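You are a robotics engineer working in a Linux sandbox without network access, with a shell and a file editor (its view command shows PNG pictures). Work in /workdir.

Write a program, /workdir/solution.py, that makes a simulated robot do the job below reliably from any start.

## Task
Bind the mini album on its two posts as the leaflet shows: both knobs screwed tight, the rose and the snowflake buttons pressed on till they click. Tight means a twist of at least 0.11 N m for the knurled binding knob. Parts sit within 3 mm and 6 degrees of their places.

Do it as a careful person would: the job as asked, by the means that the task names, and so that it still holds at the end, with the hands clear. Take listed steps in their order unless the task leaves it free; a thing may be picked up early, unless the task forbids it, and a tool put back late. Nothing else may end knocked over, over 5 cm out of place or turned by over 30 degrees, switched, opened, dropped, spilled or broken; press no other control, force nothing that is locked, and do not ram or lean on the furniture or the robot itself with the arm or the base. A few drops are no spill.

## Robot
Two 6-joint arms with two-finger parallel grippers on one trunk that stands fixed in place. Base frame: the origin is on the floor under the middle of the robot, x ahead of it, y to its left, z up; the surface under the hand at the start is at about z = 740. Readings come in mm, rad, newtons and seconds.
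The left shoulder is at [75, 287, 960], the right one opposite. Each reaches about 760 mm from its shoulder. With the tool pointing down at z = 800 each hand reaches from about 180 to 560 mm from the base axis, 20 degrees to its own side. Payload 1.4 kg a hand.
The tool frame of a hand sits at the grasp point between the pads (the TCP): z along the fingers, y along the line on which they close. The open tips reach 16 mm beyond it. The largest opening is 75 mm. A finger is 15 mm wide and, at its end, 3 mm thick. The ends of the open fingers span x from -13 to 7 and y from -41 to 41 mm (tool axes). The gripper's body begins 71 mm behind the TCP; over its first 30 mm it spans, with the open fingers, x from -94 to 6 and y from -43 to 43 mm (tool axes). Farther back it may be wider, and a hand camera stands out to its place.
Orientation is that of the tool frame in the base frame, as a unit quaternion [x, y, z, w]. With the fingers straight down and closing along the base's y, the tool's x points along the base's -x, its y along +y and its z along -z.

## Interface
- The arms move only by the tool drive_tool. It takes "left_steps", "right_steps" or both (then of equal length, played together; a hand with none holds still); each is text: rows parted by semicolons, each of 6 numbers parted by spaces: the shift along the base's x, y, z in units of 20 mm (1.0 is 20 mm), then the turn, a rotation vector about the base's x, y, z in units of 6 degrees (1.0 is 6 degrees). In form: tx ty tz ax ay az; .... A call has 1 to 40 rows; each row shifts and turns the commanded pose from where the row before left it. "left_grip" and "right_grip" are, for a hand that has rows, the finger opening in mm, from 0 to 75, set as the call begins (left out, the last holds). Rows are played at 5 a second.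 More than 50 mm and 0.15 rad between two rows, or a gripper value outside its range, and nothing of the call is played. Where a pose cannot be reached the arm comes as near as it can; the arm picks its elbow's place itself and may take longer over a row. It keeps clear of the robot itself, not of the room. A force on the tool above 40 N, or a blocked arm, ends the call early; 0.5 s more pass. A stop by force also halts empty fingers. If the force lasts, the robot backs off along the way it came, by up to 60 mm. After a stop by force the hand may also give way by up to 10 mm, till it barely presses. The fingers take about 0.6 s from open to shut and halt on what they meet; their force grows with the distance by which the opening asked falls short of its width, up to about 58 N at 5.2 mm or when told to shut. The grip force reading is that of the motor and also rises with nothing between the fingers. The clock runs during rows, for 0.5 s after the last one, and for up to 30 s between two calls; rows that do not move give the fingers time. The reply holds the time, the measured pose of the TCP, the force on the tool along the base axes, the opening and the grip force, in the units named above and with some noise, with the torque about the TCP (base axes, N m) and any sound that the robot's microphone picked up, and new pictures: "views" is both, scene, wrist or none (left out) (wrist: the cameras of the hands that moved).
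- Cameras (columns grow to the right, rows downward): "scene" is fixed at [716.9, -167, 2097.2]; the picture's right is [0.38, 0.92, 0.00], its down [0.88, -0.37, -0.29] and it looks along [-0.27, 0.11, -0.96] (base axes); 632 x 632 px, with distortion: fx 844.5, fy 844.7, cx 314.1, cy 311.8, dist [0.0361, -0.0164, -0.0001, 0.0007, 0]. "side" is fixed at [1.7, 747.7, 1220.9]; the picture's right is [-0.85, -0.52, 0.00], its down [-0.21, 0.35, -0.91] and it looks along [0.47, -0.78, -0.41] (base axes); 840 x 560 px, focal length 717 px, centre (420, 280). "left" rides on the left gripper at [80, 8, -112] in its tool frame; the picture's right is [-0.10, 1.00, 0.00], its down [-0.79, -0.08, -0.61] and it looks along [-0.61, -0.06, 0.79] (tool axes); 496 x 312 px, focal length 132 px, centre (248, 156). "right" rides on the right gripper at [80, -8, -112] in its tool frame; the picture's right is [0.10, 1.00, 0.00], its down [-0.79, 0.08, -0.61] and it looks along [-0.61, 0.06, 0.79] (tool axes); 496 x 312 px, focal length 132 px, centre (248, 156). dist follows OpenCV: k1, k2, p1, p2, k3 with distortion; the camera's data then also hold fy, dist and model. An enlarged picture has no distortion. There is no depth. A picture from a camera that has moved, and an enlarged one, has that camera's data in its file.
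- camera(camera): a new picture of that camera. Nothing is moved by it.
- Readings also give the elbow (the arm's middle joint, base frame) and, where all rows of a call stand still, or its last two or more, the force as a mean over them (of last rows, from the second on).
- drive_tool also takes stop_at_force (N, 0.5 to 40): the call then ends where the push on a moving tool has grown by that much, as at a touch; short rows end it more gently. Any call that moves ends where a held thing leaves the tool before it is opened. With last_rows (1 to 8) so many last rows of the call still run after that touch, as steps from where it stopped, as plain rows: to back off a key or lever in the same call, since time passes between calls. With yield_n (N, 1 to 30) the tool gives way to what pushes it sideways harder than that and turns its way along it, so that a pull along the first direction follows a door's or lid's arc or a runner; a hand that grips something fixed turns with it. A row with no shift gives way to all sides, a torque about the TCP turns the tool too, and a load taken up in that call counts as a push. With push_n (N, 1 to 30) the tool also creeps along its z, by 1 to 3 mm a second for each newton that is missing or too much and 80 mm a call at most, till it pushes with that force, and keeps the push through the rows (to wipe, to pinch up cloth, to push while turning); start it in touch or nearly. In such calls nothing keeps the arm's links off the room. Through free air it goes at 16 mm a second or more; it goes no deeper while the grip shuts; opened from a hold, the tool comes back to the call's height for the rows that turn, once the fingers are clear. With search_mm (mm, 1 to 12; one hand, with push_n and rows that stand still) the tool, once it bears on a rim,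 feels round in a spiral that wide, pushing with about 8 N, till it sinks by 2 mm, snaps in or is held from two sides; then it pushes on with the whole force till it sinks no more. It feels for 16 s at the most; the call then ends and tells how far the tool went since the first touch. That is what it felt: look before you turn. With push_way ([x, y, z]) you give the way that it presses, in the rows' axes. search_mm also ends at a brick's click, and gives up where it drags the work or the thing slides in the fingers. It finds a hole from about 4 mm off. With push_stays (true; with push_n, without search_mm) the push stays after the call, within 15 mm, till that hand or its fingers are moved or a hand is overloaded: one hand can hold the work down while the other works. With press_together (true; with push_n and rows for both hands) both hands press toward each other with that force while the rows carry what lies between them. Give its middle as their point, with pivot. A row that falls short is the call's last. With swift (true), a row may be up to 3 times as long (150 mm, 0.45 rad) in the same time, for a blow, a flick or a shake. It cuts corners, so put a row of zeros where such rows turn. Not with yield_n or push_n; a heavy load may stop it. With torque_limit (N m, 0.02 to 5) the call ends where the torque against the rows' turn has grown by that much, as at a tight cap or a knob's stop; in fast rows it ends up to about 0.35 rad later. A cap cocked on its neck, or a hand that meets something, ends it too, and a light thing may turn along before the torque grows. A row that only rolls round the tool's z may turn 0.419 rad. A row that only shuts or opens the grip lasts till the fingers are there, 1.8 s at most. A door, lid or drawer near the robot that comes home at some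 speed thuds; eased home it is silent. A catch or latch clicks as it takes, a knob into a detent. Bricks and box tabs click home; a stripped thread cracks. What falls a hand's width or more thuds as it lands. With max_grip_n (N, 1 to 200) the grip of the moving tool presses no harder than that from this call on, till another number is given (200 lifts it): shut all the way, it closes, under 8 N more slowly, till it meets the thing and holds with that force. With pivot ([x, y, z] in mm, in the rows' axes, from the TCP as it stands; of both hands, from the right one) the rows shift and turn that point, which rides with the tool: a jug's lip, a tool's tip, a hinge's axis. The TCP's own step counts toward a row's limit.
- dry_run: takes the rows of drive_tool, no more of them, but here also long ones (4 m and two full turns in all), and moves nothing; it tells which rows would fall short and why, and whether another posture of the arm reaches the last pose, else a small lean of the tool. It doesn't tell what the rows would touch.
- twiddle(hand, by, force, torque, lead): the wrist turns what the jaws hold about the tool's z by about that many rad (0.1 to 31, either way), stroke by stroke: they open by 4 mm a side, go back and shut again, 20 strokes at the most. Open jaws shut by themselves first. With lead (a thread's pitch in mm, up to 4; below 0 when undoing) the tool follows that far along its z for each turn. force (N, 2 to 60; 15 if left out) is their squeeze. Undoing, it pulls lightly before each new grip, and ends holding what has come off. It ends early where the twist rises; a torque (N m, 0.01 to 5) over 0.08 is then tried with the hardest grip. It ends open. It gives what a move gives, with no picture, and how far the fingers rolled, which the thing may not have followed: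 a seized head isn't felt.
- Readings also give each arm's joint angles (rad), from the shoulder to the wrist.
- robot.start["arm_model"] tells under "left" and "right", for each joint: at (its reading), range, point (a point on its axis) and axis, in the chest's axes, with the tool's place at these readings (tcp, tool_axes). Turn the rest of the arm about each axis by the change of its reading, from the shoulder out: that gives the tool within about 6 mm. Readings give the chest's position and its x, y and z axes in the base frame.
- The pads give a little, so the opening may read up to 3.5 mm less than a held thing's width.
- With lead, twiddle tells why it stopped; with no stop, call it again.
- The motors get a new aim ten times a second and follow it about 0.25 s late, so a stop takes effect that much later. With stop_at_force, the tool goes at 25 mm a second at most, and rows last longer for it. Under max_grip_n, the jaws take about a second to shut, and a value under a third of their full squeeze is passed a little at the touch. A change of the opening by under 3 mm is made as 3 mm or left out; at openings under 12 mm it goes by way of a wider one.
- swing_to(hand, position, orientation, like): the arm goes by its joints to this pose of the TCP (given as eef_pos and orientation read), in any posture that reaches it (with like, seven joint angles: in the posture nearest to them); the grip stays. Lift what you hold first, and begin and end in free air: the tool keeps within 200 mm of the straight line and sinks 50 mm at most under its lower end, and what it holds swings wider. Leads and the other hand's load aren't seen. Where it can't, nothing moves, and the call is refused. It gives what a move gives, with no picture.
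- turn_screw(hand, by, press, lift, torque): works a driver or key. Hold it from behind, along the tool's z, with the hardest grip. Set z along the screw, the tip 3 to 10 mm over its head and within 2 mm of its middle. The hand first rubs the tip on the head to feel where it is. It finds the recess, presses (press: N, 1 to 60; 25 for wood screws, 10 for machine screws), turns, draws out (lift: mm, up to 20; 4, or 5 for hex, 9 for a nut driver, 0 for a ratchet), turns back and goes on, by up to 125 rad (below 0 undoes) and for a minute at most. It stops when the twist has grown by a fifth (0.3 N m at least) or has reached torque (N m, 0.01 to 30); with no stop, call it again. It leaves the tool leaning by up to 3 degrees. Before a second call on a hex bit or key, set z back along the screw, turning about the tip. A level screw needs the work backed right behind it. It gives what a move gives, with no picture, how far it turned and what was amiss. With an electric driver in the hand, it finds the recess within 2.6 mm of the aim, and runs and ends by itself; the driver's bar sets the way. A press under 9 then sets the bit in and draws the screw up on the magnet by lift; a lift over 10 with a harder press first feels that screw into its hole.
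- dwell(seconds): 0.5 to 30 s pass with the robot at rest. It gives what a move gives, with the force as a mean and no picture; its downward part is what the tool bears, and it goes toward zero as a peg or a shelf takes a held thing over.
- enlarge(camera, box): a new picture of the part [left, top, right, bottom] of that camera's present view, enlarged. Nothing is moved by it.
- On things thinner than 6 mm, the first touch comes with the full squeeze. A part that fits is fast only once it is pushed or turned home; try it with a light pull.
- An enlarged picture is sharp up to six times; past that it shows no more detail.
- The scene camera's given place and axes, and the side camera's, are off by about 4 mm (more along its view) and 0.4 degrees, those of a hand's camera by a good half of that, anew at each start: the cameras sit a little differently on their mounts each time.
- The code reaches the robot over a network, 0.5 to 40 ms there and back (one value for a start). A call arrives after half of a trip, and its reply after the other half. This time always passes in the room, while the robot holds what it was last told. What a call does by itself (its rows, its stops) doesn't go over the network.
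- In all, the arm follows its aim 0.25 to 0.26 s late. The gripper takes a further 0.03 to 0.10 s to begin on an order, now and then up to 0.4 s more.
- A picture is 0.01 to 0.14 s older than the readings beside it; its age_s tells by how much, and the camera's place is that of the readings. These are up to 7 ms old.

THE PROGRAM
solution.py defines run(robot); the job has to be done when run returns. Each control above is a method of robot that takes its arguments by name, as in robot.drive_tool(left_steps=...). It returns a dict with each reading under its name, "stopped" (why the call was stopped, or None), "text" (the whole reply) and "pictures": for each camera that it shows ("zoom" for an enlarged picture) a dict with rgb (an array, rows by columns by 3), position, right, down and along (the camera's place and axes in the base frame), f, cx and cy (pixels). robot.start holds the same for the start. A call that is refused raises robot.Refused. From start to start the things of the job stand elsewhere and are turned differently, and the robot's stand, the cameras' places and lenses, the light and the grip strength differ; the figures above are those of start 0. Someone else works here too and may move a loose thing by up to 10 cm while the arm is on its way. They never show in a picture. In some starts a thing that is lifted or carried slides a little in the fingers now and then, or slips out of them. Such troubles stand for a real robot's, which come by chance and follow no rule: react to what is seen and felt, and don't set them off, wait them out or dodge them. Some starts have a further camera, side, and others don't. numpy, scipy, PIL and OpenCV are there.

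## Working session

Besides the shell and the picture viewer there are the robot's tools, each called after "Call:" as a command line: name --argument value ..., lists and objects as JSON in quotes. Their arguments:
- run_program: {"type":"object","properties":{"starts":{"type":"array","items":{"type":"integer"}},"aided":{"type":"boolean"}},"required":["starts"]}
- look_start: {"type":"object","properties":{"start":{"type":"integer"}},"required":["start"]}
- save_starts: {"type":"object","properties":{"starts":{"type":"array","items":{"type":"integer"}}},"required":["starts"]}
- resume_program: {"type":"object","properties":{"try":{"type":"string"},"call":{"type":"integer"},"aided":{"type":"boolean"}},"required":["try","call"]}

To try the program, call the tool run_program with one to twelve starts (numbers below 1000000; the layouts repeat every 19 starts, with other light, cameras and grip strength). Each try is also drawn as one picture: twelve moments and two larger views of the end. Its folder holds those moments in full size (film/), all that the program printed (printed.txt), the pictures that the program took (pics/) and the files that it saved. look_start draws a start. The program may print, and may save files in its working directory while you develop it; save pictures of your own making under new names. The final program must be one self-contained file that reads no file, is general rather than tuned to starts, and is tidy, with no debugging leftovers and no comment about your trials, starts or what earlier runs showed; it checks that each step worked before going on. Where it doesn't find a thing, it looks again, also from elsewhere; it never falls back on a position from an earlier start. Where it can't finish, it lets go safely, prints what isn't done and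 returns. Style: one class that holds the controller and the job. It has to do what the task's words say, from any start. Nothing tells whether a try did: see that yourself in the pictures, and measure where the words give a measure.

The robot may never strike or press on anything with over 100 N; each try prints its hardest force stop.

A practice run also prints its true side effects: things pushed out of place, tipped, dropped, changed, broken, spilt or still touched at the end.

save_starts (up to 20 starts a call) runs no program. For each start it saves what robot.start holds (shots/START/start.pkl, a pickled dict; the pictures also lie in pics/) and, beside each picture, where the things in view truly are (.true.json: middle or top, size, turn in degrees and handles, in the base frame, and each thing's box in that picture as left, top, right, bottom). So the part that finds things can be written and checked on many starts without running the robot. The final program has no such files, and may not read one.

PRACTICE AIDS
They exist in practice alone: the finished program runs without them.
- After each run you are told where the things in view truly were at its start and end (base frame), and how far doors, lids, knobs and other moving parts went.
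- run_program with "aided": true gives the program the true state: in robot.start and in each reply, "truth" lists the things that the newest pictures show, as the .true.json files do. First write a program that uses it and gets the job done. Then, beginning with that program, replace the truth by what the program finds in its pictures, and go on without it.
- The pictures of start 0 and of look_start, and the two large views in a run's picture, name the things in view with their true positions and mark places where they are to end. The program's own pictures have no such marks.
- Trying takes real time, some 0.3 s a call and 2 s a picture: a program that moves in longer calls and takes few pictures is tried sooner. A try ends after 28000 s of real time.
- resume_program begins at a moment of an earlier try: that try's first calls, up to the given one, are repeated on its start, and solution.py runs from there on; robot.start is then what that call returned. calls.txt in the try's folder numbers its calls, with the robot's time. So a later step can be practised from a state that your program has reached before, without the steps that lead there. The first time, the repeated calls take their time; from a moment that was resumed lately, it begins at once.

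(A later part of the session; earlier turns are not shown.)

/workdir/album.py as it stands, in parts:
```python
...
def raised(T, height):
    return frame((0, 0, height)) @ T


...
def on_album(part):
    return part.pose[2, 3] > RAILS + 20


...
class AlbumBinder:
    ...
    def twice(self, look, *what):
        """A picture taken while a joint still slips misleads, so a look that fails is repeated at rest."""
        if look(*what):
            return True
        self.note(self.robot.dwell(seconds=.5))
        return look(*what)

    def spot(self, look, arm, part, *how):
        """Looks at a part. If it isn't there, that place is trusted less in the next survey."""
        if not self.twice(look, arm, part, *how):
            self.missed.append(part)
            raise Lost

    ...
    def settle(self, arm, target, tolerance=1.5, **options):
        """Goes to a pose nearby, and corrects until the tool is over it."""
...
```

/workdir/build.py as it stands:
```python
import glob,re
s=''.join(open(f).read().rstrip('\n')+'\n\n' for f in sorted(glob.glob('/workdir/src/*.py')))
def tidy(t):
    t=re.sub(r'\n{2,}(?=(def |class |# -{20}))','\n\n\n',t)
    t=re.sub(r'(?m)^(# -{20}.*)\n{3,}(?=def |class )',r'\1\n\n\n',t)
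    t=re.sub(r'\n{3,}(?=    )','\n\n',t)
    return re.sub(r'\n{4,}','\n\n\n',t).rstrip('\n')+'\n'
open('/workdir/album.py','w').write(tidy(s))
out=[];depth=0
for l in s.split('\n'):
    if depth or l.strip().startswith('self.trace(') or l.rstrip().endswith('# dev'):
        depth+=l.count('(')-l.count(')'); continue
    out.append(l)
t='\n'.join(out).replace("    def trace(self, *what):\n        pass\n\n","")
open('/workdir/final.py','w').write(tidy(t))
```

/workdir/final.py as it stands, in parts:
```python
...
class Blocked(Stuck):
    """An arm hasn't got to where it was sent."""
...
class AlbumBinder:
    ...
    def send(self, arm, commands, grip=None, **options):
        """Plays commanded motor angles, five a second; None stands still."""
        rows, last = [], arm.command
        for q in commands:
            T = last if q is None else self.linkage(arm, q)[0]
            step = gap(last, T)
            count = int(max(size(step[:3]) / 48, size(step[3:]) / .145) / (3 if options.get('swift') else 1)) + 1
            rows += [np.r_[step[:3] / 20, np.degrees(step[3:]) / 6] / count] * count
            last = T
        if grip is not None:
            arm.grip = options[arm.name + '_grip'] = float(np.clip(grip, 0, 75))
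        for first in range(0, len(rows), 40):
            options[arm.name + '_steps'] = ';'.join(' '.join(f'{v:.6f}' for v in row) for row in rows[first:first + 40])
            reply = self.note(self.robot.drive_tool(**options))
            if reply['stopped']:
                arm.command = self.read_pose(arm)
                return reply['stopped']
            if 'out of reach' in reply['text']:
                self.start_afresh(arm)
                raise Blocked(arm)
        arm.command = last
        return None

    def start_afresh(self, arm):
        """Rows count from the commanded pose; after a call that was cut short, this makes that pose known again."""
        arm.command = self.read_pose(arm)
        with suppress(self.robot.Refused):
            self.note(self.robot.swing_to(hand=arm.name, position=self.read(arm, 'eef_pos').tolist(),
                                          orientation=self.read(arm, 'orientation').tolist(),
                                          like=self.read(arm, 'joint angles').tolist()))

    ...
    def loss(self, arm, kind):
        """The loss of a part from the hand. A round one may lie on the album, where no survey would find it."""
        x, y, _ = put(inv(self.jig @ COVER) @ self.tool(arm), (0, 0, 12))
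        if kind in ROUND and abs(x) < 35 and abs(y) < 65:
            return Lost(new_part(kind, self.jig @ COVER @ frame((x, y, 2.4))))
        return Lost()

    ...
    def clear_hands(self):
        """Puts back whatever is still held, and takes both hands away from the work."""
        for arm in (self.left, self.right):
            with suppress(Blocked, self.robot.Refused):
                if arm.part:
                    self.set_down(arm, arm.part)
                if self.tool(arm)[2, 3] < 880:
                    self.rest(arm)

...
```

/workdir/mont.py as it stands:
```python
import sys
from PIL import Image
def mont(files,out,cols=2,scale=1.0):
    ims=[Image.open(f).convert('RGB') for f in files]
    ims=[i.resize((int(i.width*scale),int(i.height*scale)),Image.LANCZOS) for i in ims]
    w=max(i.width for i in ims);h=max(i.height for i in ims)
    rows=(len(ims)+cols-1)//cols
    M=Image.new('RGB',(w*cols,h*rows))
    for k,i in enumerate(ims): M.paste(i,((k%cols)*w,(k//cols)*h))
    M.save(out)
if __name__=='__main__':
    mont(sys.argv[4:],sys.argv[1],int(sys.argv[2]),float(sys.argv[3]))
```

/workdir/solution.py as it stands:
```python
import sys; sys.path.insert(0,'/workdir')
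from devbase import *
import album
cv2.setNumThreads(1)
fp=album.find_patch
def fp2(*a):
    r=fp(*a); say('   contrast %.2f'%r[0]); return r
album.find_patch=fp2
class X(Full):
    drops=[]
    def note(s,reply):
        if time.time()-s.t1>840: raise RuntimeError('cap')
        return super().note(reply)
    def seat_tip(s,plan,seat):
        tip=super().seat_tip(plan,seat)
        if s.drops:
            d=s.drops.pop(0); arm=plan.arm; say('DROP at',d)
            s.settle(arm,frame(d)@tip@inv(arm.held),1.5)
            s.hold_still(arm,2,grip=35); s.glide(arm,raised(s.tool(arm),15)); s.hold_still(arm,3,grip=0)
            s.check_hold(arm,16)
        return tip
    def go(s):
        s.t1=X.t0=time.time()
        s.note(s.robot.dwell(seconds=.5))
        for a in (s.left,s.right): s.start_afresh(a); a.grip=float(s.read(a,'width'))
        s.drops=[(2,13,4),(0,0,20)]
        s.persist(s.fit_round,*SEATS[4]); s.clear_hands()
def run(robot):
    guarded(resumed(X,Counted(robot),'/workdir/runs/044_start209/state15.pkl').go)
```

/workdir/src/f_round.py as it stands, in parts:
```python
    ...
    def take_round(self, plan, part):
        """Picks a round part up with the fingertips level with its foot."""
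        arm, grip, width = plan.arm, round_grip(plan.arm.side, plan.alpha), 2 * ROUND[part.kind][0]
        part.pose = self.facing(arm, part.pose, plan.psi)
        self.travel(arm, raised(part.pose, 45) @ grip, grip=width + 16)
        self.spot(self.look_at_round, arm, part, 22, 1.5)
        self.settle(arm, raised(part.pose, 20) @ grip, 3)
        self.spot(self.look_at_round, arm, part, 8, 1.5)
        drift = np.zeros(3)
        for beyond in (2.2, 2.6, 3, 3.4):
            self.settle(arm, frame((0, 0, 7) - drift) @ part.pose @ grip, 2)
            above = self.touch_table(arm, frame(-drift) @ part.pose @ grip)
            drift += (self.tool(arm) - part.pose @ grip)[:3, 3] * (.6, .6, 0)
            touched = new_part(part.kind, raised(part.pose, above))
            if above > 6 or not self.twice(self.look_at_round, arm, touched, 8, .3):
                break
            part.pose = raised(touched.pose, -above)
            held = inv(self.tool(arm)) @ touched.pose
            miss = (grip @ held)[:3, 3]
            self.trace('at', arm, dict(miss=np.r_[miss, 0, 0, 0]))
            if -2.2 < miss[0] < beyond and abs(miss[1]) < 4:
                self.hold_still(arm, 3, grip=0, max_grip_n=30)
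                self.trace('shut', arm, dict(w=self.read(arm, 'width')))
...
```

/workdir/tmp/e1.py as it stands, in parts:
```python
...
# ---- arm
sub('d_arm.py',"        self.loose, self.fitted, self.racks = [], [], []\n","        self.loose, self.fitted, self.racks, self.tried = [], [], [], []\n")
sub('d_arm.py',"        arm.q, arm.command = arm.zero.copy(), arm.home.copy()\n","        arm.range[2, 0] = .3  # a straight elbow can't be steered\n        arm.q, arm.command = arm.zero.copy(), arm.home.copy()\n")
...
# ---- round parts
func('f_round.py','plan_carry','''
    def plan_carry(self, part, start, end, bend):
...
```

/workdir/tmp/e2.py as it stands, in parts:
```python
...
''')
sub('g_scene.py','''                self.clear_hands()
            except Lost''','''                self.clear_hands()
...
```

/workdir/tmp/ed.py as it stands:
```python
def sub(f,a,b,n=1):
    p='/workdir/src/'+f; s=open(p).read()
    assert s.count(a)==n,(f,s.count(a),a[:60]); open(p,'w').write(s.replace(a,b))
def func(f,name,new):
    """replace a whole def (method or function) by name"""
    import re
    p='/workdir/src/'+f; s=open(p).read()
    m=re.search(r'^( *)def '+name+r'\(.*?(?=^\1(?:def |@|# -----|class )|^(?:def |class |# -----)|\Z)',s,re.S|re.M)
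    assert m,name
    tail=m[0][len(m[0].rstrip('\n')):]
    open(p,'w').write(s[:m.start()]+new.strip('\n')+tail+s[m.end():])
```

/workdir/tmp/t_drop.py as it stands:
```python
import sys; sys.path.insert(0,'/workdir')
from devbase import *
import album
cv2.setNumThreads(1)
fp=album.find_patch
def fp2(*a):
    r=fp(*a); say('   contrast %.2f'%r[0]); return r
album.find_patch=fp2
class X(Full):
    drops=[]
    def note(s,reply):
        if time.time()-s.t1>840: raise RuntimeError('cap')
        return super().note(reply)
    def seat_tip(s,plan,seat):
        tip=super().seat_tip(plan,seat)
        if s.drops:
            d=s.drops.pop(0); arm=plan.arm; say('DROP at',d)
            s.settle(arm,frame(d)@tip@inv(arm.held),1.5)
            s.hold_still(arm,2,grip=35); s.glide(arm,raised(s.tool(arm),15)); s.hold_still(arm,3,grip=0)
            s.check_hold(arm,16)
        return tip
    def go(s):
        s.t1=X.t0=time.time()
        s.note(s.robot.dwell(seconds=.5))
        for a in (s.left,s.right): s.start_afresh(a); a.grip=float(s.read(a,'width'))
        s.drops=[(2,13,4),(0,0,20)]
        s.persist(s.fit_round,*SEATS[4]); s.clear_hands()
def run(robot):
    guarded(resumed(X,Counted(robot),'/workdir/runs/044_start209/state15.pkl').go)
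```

Call:
resume_program --try "040_start209" --call 1031

```text
start 209: the program ran to its end; ended at 2038 s after 110 calls; force stops 0; side effects: none; picture: runs/045_start209/film.png
truly, at the start (base frame, mm): purple album page middle [407.0, 263.0, 755.0], turned -84.0 degrees; spacer strip middle [403.0, -206.0, 754.0], turned -110.0 degrees; teal album page middle [500.0, 128.0, 755.0], turned -89.0 degrees; spacer strip middle [446.0, -223.0, 754.0], turned -113.0 degrees; white album page middle [328.0, 116.0, 755.0], turned -85.0 degrees; spacer strip middle [489.0, -240.0, 754.0], turned -111.0 degrees; red album page middle [493.0, 270.0, 755.0], turned -87.0 degrees; spacer strip middle [532.0, -256.0, 754.0], turned -109.0 degrees; green album page middle [322.0, 256.0, 755.0], turned -83.0 degrees; spacer strip middle [574.0, -273.0, 754.0], turned -112.0 degrees; album front cover middle [417.0, 122.0, 756.0], turned -88.0 degrees; knurled binding knob middle [327.0, -149.0, 747.0], turned -83.0 degrees; knurled binding knob middle [343.0, -311.0, 747.0], turned -51.0 degrees; paper rose middle [405.0, -123.0, 747.0], turned -93.0 degrees; snowflake button middle [616.0, -42.0, 744.0], turned -57.0 degrees; snowflake button middle [399.0, -69.0, 744.0], turned -17.0 degrees
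truly, at the end (base frame, mm): purple album page middle [486.0, -55.0, 758.0], turned -90.0 degrees; spacer strip middle [507.0, -54.0, 784.0], turned -90.0 degrees; teal album page middle [487.0, -55.0, 764.0], turned -90.0 degrees; spacer strip middle [507.0, -55.0, 778.0], turned -90.0 degrees; white album page middle [486.0, -55.0, 771.0], turned -90.0 degrees; red album page middle [486.0, -55.0, 777.0], turned -90.0 degrees; green album page middle [486.0, -54.0, 783.0], turned -90.0 degrees; spacer strip middle [507.0, -55.0, 759.0], turned -90.0 degrees; album front cover middle [490.0, -54.0, 790.0], turned -90.0 degrees; knurled binding knob middle [507.0, -18.0, 796.0], turned -114.0 degrees; knurled binding knob middle [507.0, -90.0, 796.0], turned -74.0 degrees; paper rose middle [483.0, -54.0, 796.0], turned -92.0 degrees; snowflake button middle [485.0, -90.0, 795.0], turned -72.0 degrees; snowflake button middle [477.0, -17.0, 793.0], turned -18.0 degrees; ribbed drying rest middle [487.0, -239.0, 746.0], turned -111.0 degrees; ribbed drying rest middle [422.0, 122.0, 746.0], turned -86.0 degrees
```

```bash
cd /workdir; d=$(ls -d runs/* | tail -1); echo $d; grep -v "   aim" $d/log.txt | cut -c1-130 | sed 's/  */ /g' | head -150
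```

```text
runs/045_start209
===== button t=1930 wall=3 cpu=1 calls=3 01:54
 plan leans=[ 20. -30.] cost=1.16 relay=1
 contrast 0.62
[27] button right 0.99 42 [ 5.89 -0.33 5.32 -10.11 19.05 -0. ]
 contrast 0.43
[28] button right 0.71 13 [ 0.01 -0.15 1.93 -5.7 -5.81 0.01]
 touch miss=[-0.17 -0.25 0.68 0.03 -0.24 0.06]
 bear move=[-0.31 -0.03 -0. ]
 contrast 0.29
[29] button right 0.76 12 [ 7.04 0.44 -0.88 -5.74 13.01 -0.06]
 contrast 0.29
[30] button right 0.86 9 [ 6.33 0.51 0.14 -6.18 9.2 0.13]
 plan leans=[ 15. -30.] cost=2.45 relay=1
 contrast 0.71
[31] button right 0.97 44 [-0.33 0.2 5.23 -0.1 22.12 0.01]
 contrast 0.49
[32] button right 0.91 23 [ 1.01 0.18 2.72 -0.62 21.24 0. ]
 touch miss=[ 1.26 -0.75 0.43 0.06 -0.23 0.01]
 bear move=[-0.01 -0.32 0.08]
 contrast 0.54
[33] button right 0.48 10 [-5.67 -4.5 1.42 -7.75 4.76 0. ]
 contrast 0.55
[34] button right 0.49 10 [-5.56 -4.23 1.24 -6.81 4.92 -0. ]
 plan leans=[ 25. -30.] cost=3.67 relay=1
 contrast 0.55
[35] button right 1.00 43 [-2.98 0.3 4.02 -0.17 22.2 0.01]
 contrast 0.32
[36] button right 0.76 15 [ 0.61 0.26 1.71 0.43 -11.69 -0.01]
 contrast 0.31
[37] button right 0.72 16 [-0.35 0.37 0.65 1.34 -5.23 -0.02]
 lost t=1980.3
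SURVEY jig [502. -46. 752. 0. 0. 0.]
Traceback (most recent call last):
 File "/workdir/devbase.py", line 26, in guarded
 try: f()
 ~^^
 File "solution.py", line 27, in go
 s.persist(s.fit_round,*SEATS[4]); s.clear_hands()
 ~~~~~~~~~^^^^^^^^^^^^^^^^^^^^^^^
 File "/workdir/devbase.py", line 49, in persist
 keep_state(s,'state%02d.pkl'%(16-len(s.todo))); super().persist(step,kind,*w)
 ~~~~~~~~~~~~~~~^^^^^^^^^^^^^^
 File "/workdir/album.py", line 1670, in persist
 if step(kind, *where):
 ~~~~^^^^^^^^^^^^^^
 File "/workdir/album.py", line 1546, in fit_round
 plan, part = min(((self.plan_carry(part, part.pose, end, 1.15), part) for part in self.located(kind)),
 ~~~~~~~~~~~~^^^^^^
 File "/workdir/album.py", line 1660, in located
 raise Stuck(f'no {kind} is to be seen')
album.Stuck: no button is to be seen
```

```bash
cd /workdir/runs/045_start209; python /workdir/mont.py /workdir/tmp/m.png 4 0.42 d027_button.jpg d028_button.jpg d029_button.jpg d031_button.jpg d032_button.jpg d033_button.jpg d035_button.jpg d036_button.jpg
```

```text
(no output)
```

View /workdir/tmp/m.png

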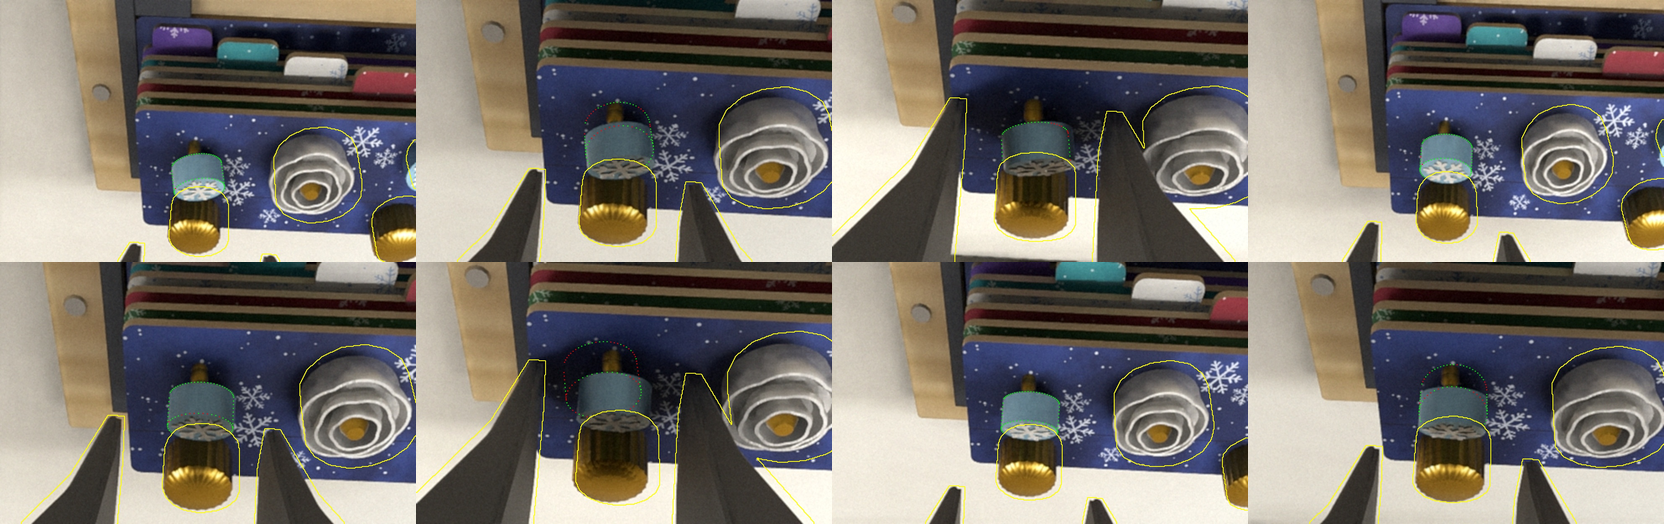

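```bash
cd /workdir && python - <<'E'
import sys; sys.path.insert(0,'/workdir/tmp')
from ed import *
f='f_round.py'
sub(f,"""        self.settle(arm, raised(part.pose, 20) @ grip, 3)
        self.spot(self.look_at_round, arm, part, 8, 1.5)
""","""        self.settle(arm, raised(part.pose, 20) @ grip, 3)
        in_shadow = on_album(part)  # on the dark cover, a part can't be made out under the hand
        if not in_shadow:
            self.spot(self.look_at_round, arm, part, 8, 1.5)
""")
sub(f,"if above > 6 or not self.twice(self.look_at_round, arm, touched, 8, .3):","if above > 6 or not (in_shadow or self.twice(self.look_at_round, arm, touched, 8, .3)):")
E
python build.py; sed -i 's/>840/>1000/' tmp/t_drop.py; cp tmp/t_drop.py solution.py
```

```text
(no output)
```

Call:
resume_program --try "040_start209" --call 1031

```text
start 209: the program ran to its end; ended at 2235 s after 175 calls; force stops 0; side effects: none; picture: runs/046_start209/film.png
truly, at the start (base frame, mm): purple album page middle [407.0, 263.0, 755.0], turned -84.0 degrees; spacer strip middle [403.0, -206.0, 754.0], turned -110.0 degrees; teal album page middle [500.0, 128.0, 755.0], turned -89.0 degrees; spacer strip middle [446.0, -223.0, 754.0], turned -113.0 degrees; white album page middle [328.0, 116.0, 755.0], turned -85.0 degrees; spacer strip middle [489.0, -240.0, 754.0], turned -111.0 degrees; red album page middle [493.0, 270.0, 755.0], turned -87.0 degrees; spacer strip middle [532.0, -256.0, 754.0], turned -109.0 degrees; green album page middle [322.0, 256.0, 755.0], turned -83.0 degrees; spacer strip middle [574.0, -273.0, 754.0], turned -112.0 degrees; album front cover middle [417.0, 122.0, 756.0], turned -88.0 degrees; knurled binding knob middle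 [327.0, -149.0, 747.0], turned -83.0 degrees; knurled binding knob middle [343.0, -311.0, 747.0], turned -51.0 degrees; paper rose middle [405.0, -123.0, 747.0], turned -93.0 degrees; snowflake button middle [616.0, -42.0, 744.0], turned -57.0 degrees; snowflake button middle [399.0, -69.0, 744.0], turned -17.0 degrees
truly, at the end (base frame, mm): purple album page middle [487.0, -55.0, 758.0], turned -90.0 degrees; spacer strip middle [507.0, -54.0, 784.0], turned -90.0 degrees; teal album page middle [487.0, -55.0, 764.0], turned -90.0 degrees; spacer strip middle [507.0, -55.0, 778.0], turned -90.0 degrees; white album page middle [487.0, -55.0, 771.0], turned -90.0 degrees; spacer strip middle [507.0, -54.0, 772.0], turned -90.0 degrees; red album page middle [486.0, -55.0, 777.0], turned -90.0 degrees; spacer strip middle [507.0, -54.0, 766.0], turned -90.0 degrees; green album page middle [487.0, -54.0, 783.0], turned -90.0 degrees; spacer strip middle [507.0, -55.0, 759.0], turned -90.0 degrees; album front cover middle [490.0, -54.0, 790.0], turned -90.0 degrees; knurled binding knob middle [507.0, -19.0, 796.0], turned -114.0 degrees; knurled binding knob middle [507.0, -91.0, 796.0], turned -73.0 degrees; paper rose middle [483.0, -54.0, 796.0], turned -91.0 degrees; snowflake button middle [477.0, -91.0, 793.0], turned -30.0 degrees; snowflake button middle [477.0, -17.0, 793.0], turned -18.0 degrees
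```

```bash
cd /workdir; d=$(ls -d runs/* | tail -1); echo $d; grep -v "   aim\|bear\|touch" $d/log.txt | cut -c1-110 | sed 's/  */ /g' | head -150
```

```text
runs/046_start209
===== button t=1930 wall=3 cpu=1 calls=3 02:01
 plan leans=[ 20. -30.] cost=1.16 relay=1
 contrast 0.62
[27] button right 0.99 42 [ 5.93 -0.28 5.44 -10.06 19.34 0. ]
 at miss=[0.23 1.01 0.03 0. 0. 0. ]
 shut w=15.0
[28] carried right 0.65 7 [-1.37 0.69 -0. -0. 0. -0. ]
 plan leans=[25. 0.] cost=1.26 relay=0
 contrast 0.24
[29] button right 0.98 31 [ 1.14 -3.76 -0.8 -0. -0. -0. ]
 contrast 0.26
[30] button right 0.99 32 [ 0.94 0.76 -0.4 0. -0. 0. ]
 contrast 0.25
[31] button right 0.94 30 [-0.38 -0.15 -0.12 0. 0. 0. ]
 at miss=[-0.45 0.86 -0.01 0. 0. 0. ]
 shut w=14.7
[32] carried right 0.98 23 [ 0.22 -0.19 -0.05 0. 0.01 -0. ]
[33] jig right 0.68 56 [ 3.08 0.2 -0.28 0.27 -0.29 -0.13]
[34] carried right 0.98 22 [-0.11 0.11 0.01 0. -0.01 -0. ]
[35] cover right 0.99 48 [ 0.2 0.37 0.21 0.16 -0.17 0.17]
DROP at (2, 13, 4)
 lost t=1991.0
 plan leans=[ 35. -15.] cost=10.99 relay=1
 contrast 0.62
[36] button left 1.00 31 [-3.46 6.42 0.53 0.65 -0.54 -0. ]
 at miss=[-4.92 -1.09 -0.06 0. 0. 0. ]
 at miss=[-3.25 -2.25 -0.08 0. 0. 0. ]
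 at miss=[-1.24 2. -0.18 0. 0. 0. ]
 shut w=14.3
EVENT t=2036 None stopped in row 3 (left hand): the held thing left the tool; the commanded pose is now the me
 blocked t=2036.8
===== END todo ['button'] t=2048 wall=294 cpu=17
 plan leans=[35. 60.] cost=15.8 relay=1
 contrast 0.65
[37] button right 0.88 39 [-10.15 -2.09 1.41 -0.04 -1.07 -0. ]
 plan leans=[30. 0.] cost=16.0 relay=1
 contrast 0.82
[38] button left 0.98 44 [-2.2 3.48 1.55 0.16 -0.49 0. ]
 at miss=[-4.96 1.56 -0.05 0. 0. 0. ]
 at miss=[-1.83 -0.23 -0.14 0. 0. 0. ]
 shut w=14.7
[39] carried left 0.96 16 [-0.49 0.16 -0.02 -0. -0. 0. ]
 plan leans=[15. 0.] cost=3.27 relay=0
 contrast 0.22
[40] button right 0.99 33 [-0.83 3.61 0.72 -0. -0. 0. ]
 contrast 0.27
[41] button right 0.97 29 [ 0.41 0.61 1.03 -0. -0. 0. ]
 contrast 0.29
[42] button right 1.00 26 [-0.17 -0.03 0.05 0. -0. 0. ]
 at miss=[-0.86 -1. 0.01 0. 0. 0. ]
 shut w=15.0
[43] carried right 1.00 28 [ 0.05 -0.04 -0.04 0. -0. 0. ]
[44] jig right 0.88 57 [-0.03 -0.02 0.24 -0.46 0.54 0.03]
[45] carried right 1.00 21 [-0.09 0. 0.02 0. 0. 0. ]
[46] cover right 1.00 48 [ 0.34 0.15 -0.27 0.19 -0.27 0.32]
DROP at (0, 0, 20)
 lost t=2150.8
 plan leans=[ 30. -30.] cost=6.98 relay=1
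 contrast 0.83
[47] button right 0.71 15 [ 2.76 6. -0.42 1.51 -1.77 -0. ]
 at miss=[-0.2 0.96 0.01 0. 0. 0. ]
 shut w=16.4
[48] carried right 0.55 8 [-2.11 0.21 -0.01 -0. -0.01 -0. ]
 plan leans=[20. 0.] cost=7.0 relay=0
 contrast 0.23
[49] button right 1.00 32 [-0.98 -2.03 0.28 -0. -0. 0. ]
 contrast 0.27
[50] button right 0.98 31 [-0.14 -0.02 0.69 0. -0. 0. ]
 contrast 0.28
[51] button right 0.97 28 [-0.15 -0.22 -0.04 0. -0. 0. ]
 at miss=[-0.48 1.16 0.01 0. 0. 0. ]
 shut w=15.0
[52] carried right 0.98 31 [ 0.41 -0.03 -0.04 -0. -0.01 -0. ]
[53] jig right 0.83 56 [-0.3 -0.46 0.05 -0.27 0.33 0.11]
[54] carried right 0.98 20 [-0.13 -0.02 0.03 0. 0.01 0. ]
[55] cover right 1.00 44 [ 1.1 1.13 0.06 0.29 -0.33 -0.14]
 dip miss=[ 0.42 -0.06 -0. -0.4 -0.47 0. ] at=[ 0.16 -0.11] z=0.43
[56] carried right 1.00 18 [0.33 0.03 0.03 0. 0.01 0. ]
[57] cover right 1.00 48 [ 0.72 0.94 -1.22 0.34 -0.32 -0.03]
EVENT t=2223 snap None
 dip miss=[ 0.07 0.35 -0. 0.22 -0.7 0.68] at=[-0.69 -0.67] z=-2.6
 press f=7 F=[-1.8 -0.6 6.3] snaps=1 at=[-1.29 -1.28 -2.96]
 press f=12 F=[-0.8 0.1 12.1] snaps=1 at=[-2.05 -1.57 -3.76]
===== END todo [] t=2235 wall=789 cpu=45
```

```bash
cd /workdir && grep -h "left the tool" runs/03*/log.txt | cut -c1-120 | head; python - <<'E'
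import sys; sys.path.insert(0,'/workdir/tmp')
from ed import *
sub('d_arm.py',"""                self.start_afresh(arm)
                raise Blocked(arm)
            self.learn_lag""","""                self.start_afresh(arm)
                raise self.loss(arm, arm.part.kind) if arm.part and 'left the tool' in str(stopped) else Blocked(arm)
            self.learn_lag""")
sub('g_scene.py',"with suppress(Blocked, self.robot.Refused):","with suppress(Blocked, Lost, self.robot.Refused):")
E
python build.py; awk 'length>120{print FILENAME":"FNR": "length": "$0}' final.py; python -c "import final"; cp -r src tmp/src_ctx10b; diff tmp/final_v1.py final.py | grep '^>' | cut -c3- | head -190
```

```text
# The patch of colour that marks a round part: its radius and height, and whether it is gold (1) or blue (-1).
PATCHES = {'knob': (9, 5, 1), 'button': (7.5, 3, -1), 'rose': (2.8, 11.5, 1)}
def find_patch(pic, part, T, span, hidden):
    """The contrast and the place, near T in the camera's frame, of the patch of colour that marks a round part."""
    radius, height, sign = PATCHES[part.kind]
    image = sign * warmth(pic['rgb'])
    if on_album(part) and part.kind != 'knob':  # on the dark cover it is told by its brightness
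        radius, height, image = ROUND[part.kind][0], 5, np.log(pic['rgb'][..., 1] + np.float32(12))
    uv = rectify(pic, T @ frame((0, 0, height)), span, .5)
    score = sample(patchiness(image, radius * pic['f'] / T[2, 3]) * (hidden == 0), uv)
    return score.max(), T @ frame((*np.array(np.unravel_index(score.argmax(), score.shape)) / 2 - span, 0))


def on_album(part):
    return part.pose[2, 3] > RAILS + 20


    """A part isn't where it was thought to be; an argument is a guess at where it is."""
                raise self.loss(arm, arm.part.kind) if arm.part and 'left the tool' in str(stopped) else Blocked(arm)
    def pressing(self, arm, point, forces):
        """Commands under which a point of the resting tool presses straight down with these forces."""
        T, J, _ = self.true_tool(arm, arm.q, arm.play)
        give = (J[:3] - skew(T[:3, :3] @ point) @ J[3:])[2] / STIFFNESS
        return arm.q + self.lead(arm, arm.q, arm.way) - np.outer(forces, give)

    def unload(self, arm, force=0):
        """Commands the arm to where it is, so that it presses on nothing, or only down with its fingertips."""
        self.send(arm, self.pressing(arm, FINGER_CORNER, [force, force]))
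            raise self.loss(arm, arm.part.kind)

    def loss(self, arm, kind):
        """The loss of a part from the hand. A round one may lie on the album, where no survey would find it."""
        x, y, _ = put(inv(self.jig @ COVER) @ self.tool(arm), (0, 0, 12))
        if kind in ROUND and abs(x) < 35 and abs(y) < 65:
            return Lost(new_part(kind, self.jig @ COVER @ frame((x, y, 2.4))))
        return Lost()
    def plan_relay(self, part, end, cost):
        """A plan for first moving the part to the roomiest place in front of the jig, if that eases the rest."""
        spot = frame(spots[np.argmax(np.minimum(room, 45) - np.abs(spots[:, 1]) / 20)])
        if self.plan_carry(part, spot, end, 1.15).cost + 2 < cost:
            relay = self.plan_carry(part, raised(part.pose, 8 * on_album(part)), spot, .8)
            return relay if relay.cost < cost + 1 else None
        return None

    def fitted_solids(self, arm):
        return [put(inv(self.camera(arm)) @ part.pose, part.solids[0]) for part in self.fitted]
        to_camera = inv(self.camera(arm))
        T = to_camera @ part.pose
        if on_album(part):  # there it may lean on a stud
            solids, firmness = self.fitted_solids(arm), (.1, 10, 10)
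        else:
            solids = [put(to_camera @ self.jig, block(-29, 31, -57, 57, 0, self.stack + 12))]
            firmness = (doubt ** -2, 1e7, 1e7)
        hidden = shade(pic, self.finger_solids(arm) + solids)
        contrast, start = find_patch(pic, part, T, span, hidden)
                       prior=np.diag([1e-3, 1e-3, *firmness, 1e7]), slack=2)
        seen = fit.share > .6 or part.kind == 'rose' and fit.share > .2 and contrast > .4
        seen = seen and (contrast > .35 or not on_album(part))
            part.pose = lying(*put(self.camera(arm) @ fit.T, (0, 0, 3))[:2], part.pose[2, 3], heading(part.pose))
        T = inv(self.camera(arm)) @ self.jig @ COVER
        hidden = shade(pic, self.obstacles(arm) + self.fitted_solids(arm))
        """Lowers the fingertips onto the table; gives how far above the target they are thought to be there.

        Friction may hold a stretched arm short of the table, so it is then let down by a light, steady push.
        """
        for _ in range(4):
            before = self.tool(arm)
            self.unload(arm, 3)
            if (before - self.tool(arm))[2, 3] < .7:
                break
        in_shadow = on_album(part)  # on the dark cover, a part can't be made out under the hand
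        if not in_shadow:
            self.spot(self.look_at_round, arm, part, 8, 1.5)
        for beyond in (2.2, 2.6, 3, 3.4):
            if above > 6 or not (in_shadow or self.twice(self.look_at_round, arm, touched, 8, .3)):
            held = inv(self.tool(arm)) @ touched.pose
            miss = (grip @ held)[:3, 3]
            if -2.2 < miss[0] < beyond and abs(miss[1]) < 4:
    def seat_tip(self, plan, seat):
        return lying(*put(self.look_at_cover(plan.arm), seat), heading(plan.end))

    def has_caught(self, arm, tip, before):
        """Whether the album has come up with the held part; if so, it is set down again."""
        caught = (tip - before)[2, 3] > 2.5
        if caught:
            self.glide(arm, raised(before, -5) @ inv(arm.held), speed=40, free=False)
        return caught

            tips.append(self.seat_tip(plan, seat))
            if self.has_caught(arm, tips[-1], tips[1]):
            raise self.loss(arm, 'knob')
    def press_home(self, plan, seat, tip, snaps):
        commands = self.pressing(arm, arm.held[:3, 3], range(23))
        for force in (7, 12, 17, 22):
            stopped = self.send(arm, commands[[force - 3, force - 1, force, force, force]])
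            if stopped or self.snaps > snaps and force > 7:
        self.send(arm, commands[[force // 2, 0, 0]])
        if self.snaps == snaps:
            self.glide(arm, raised(tip, 7) @ inv(arm.held), speed=60, free=False)
            if not self.has_caught(arm, self.seat_tip(plan, seat), tip):
                self.glide(arm, raised(self.tool(arm), 20), speed=60)
                return False
        self.let_go(arm, 40)
        return True
        relay = plan.cost > 2 and self.plan_relay(part, end, plan.cost)
        plan = relay or plan
        tip = None if relay else self.put_on(plan, seat, snaps)
        if tip is not None and kind == 'knob':
            self.screw_tight(plan, tip)
        elif tip is None or not self.press_home(plan, seat, tip, snaps):
            self.set_down(arm, new_part(kind, plan.end) if relay else part)
            except Lost as lost:
                self.loose = [part for part in self.loose if part.kind != kind] + list(lost.args)
            with suppress(Blocked, Lost, self.robot.Refused):
```

```bash
cd /workdir && python build.py && cp final.py solution.py && cp final.py tmp/final_v2.py && wc -l solution.py && python -c "import solution; print('ok')" && diff tmp/final_v1.py solution.py | wc -l
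```

```text
1675 solution.py
ok
247
```

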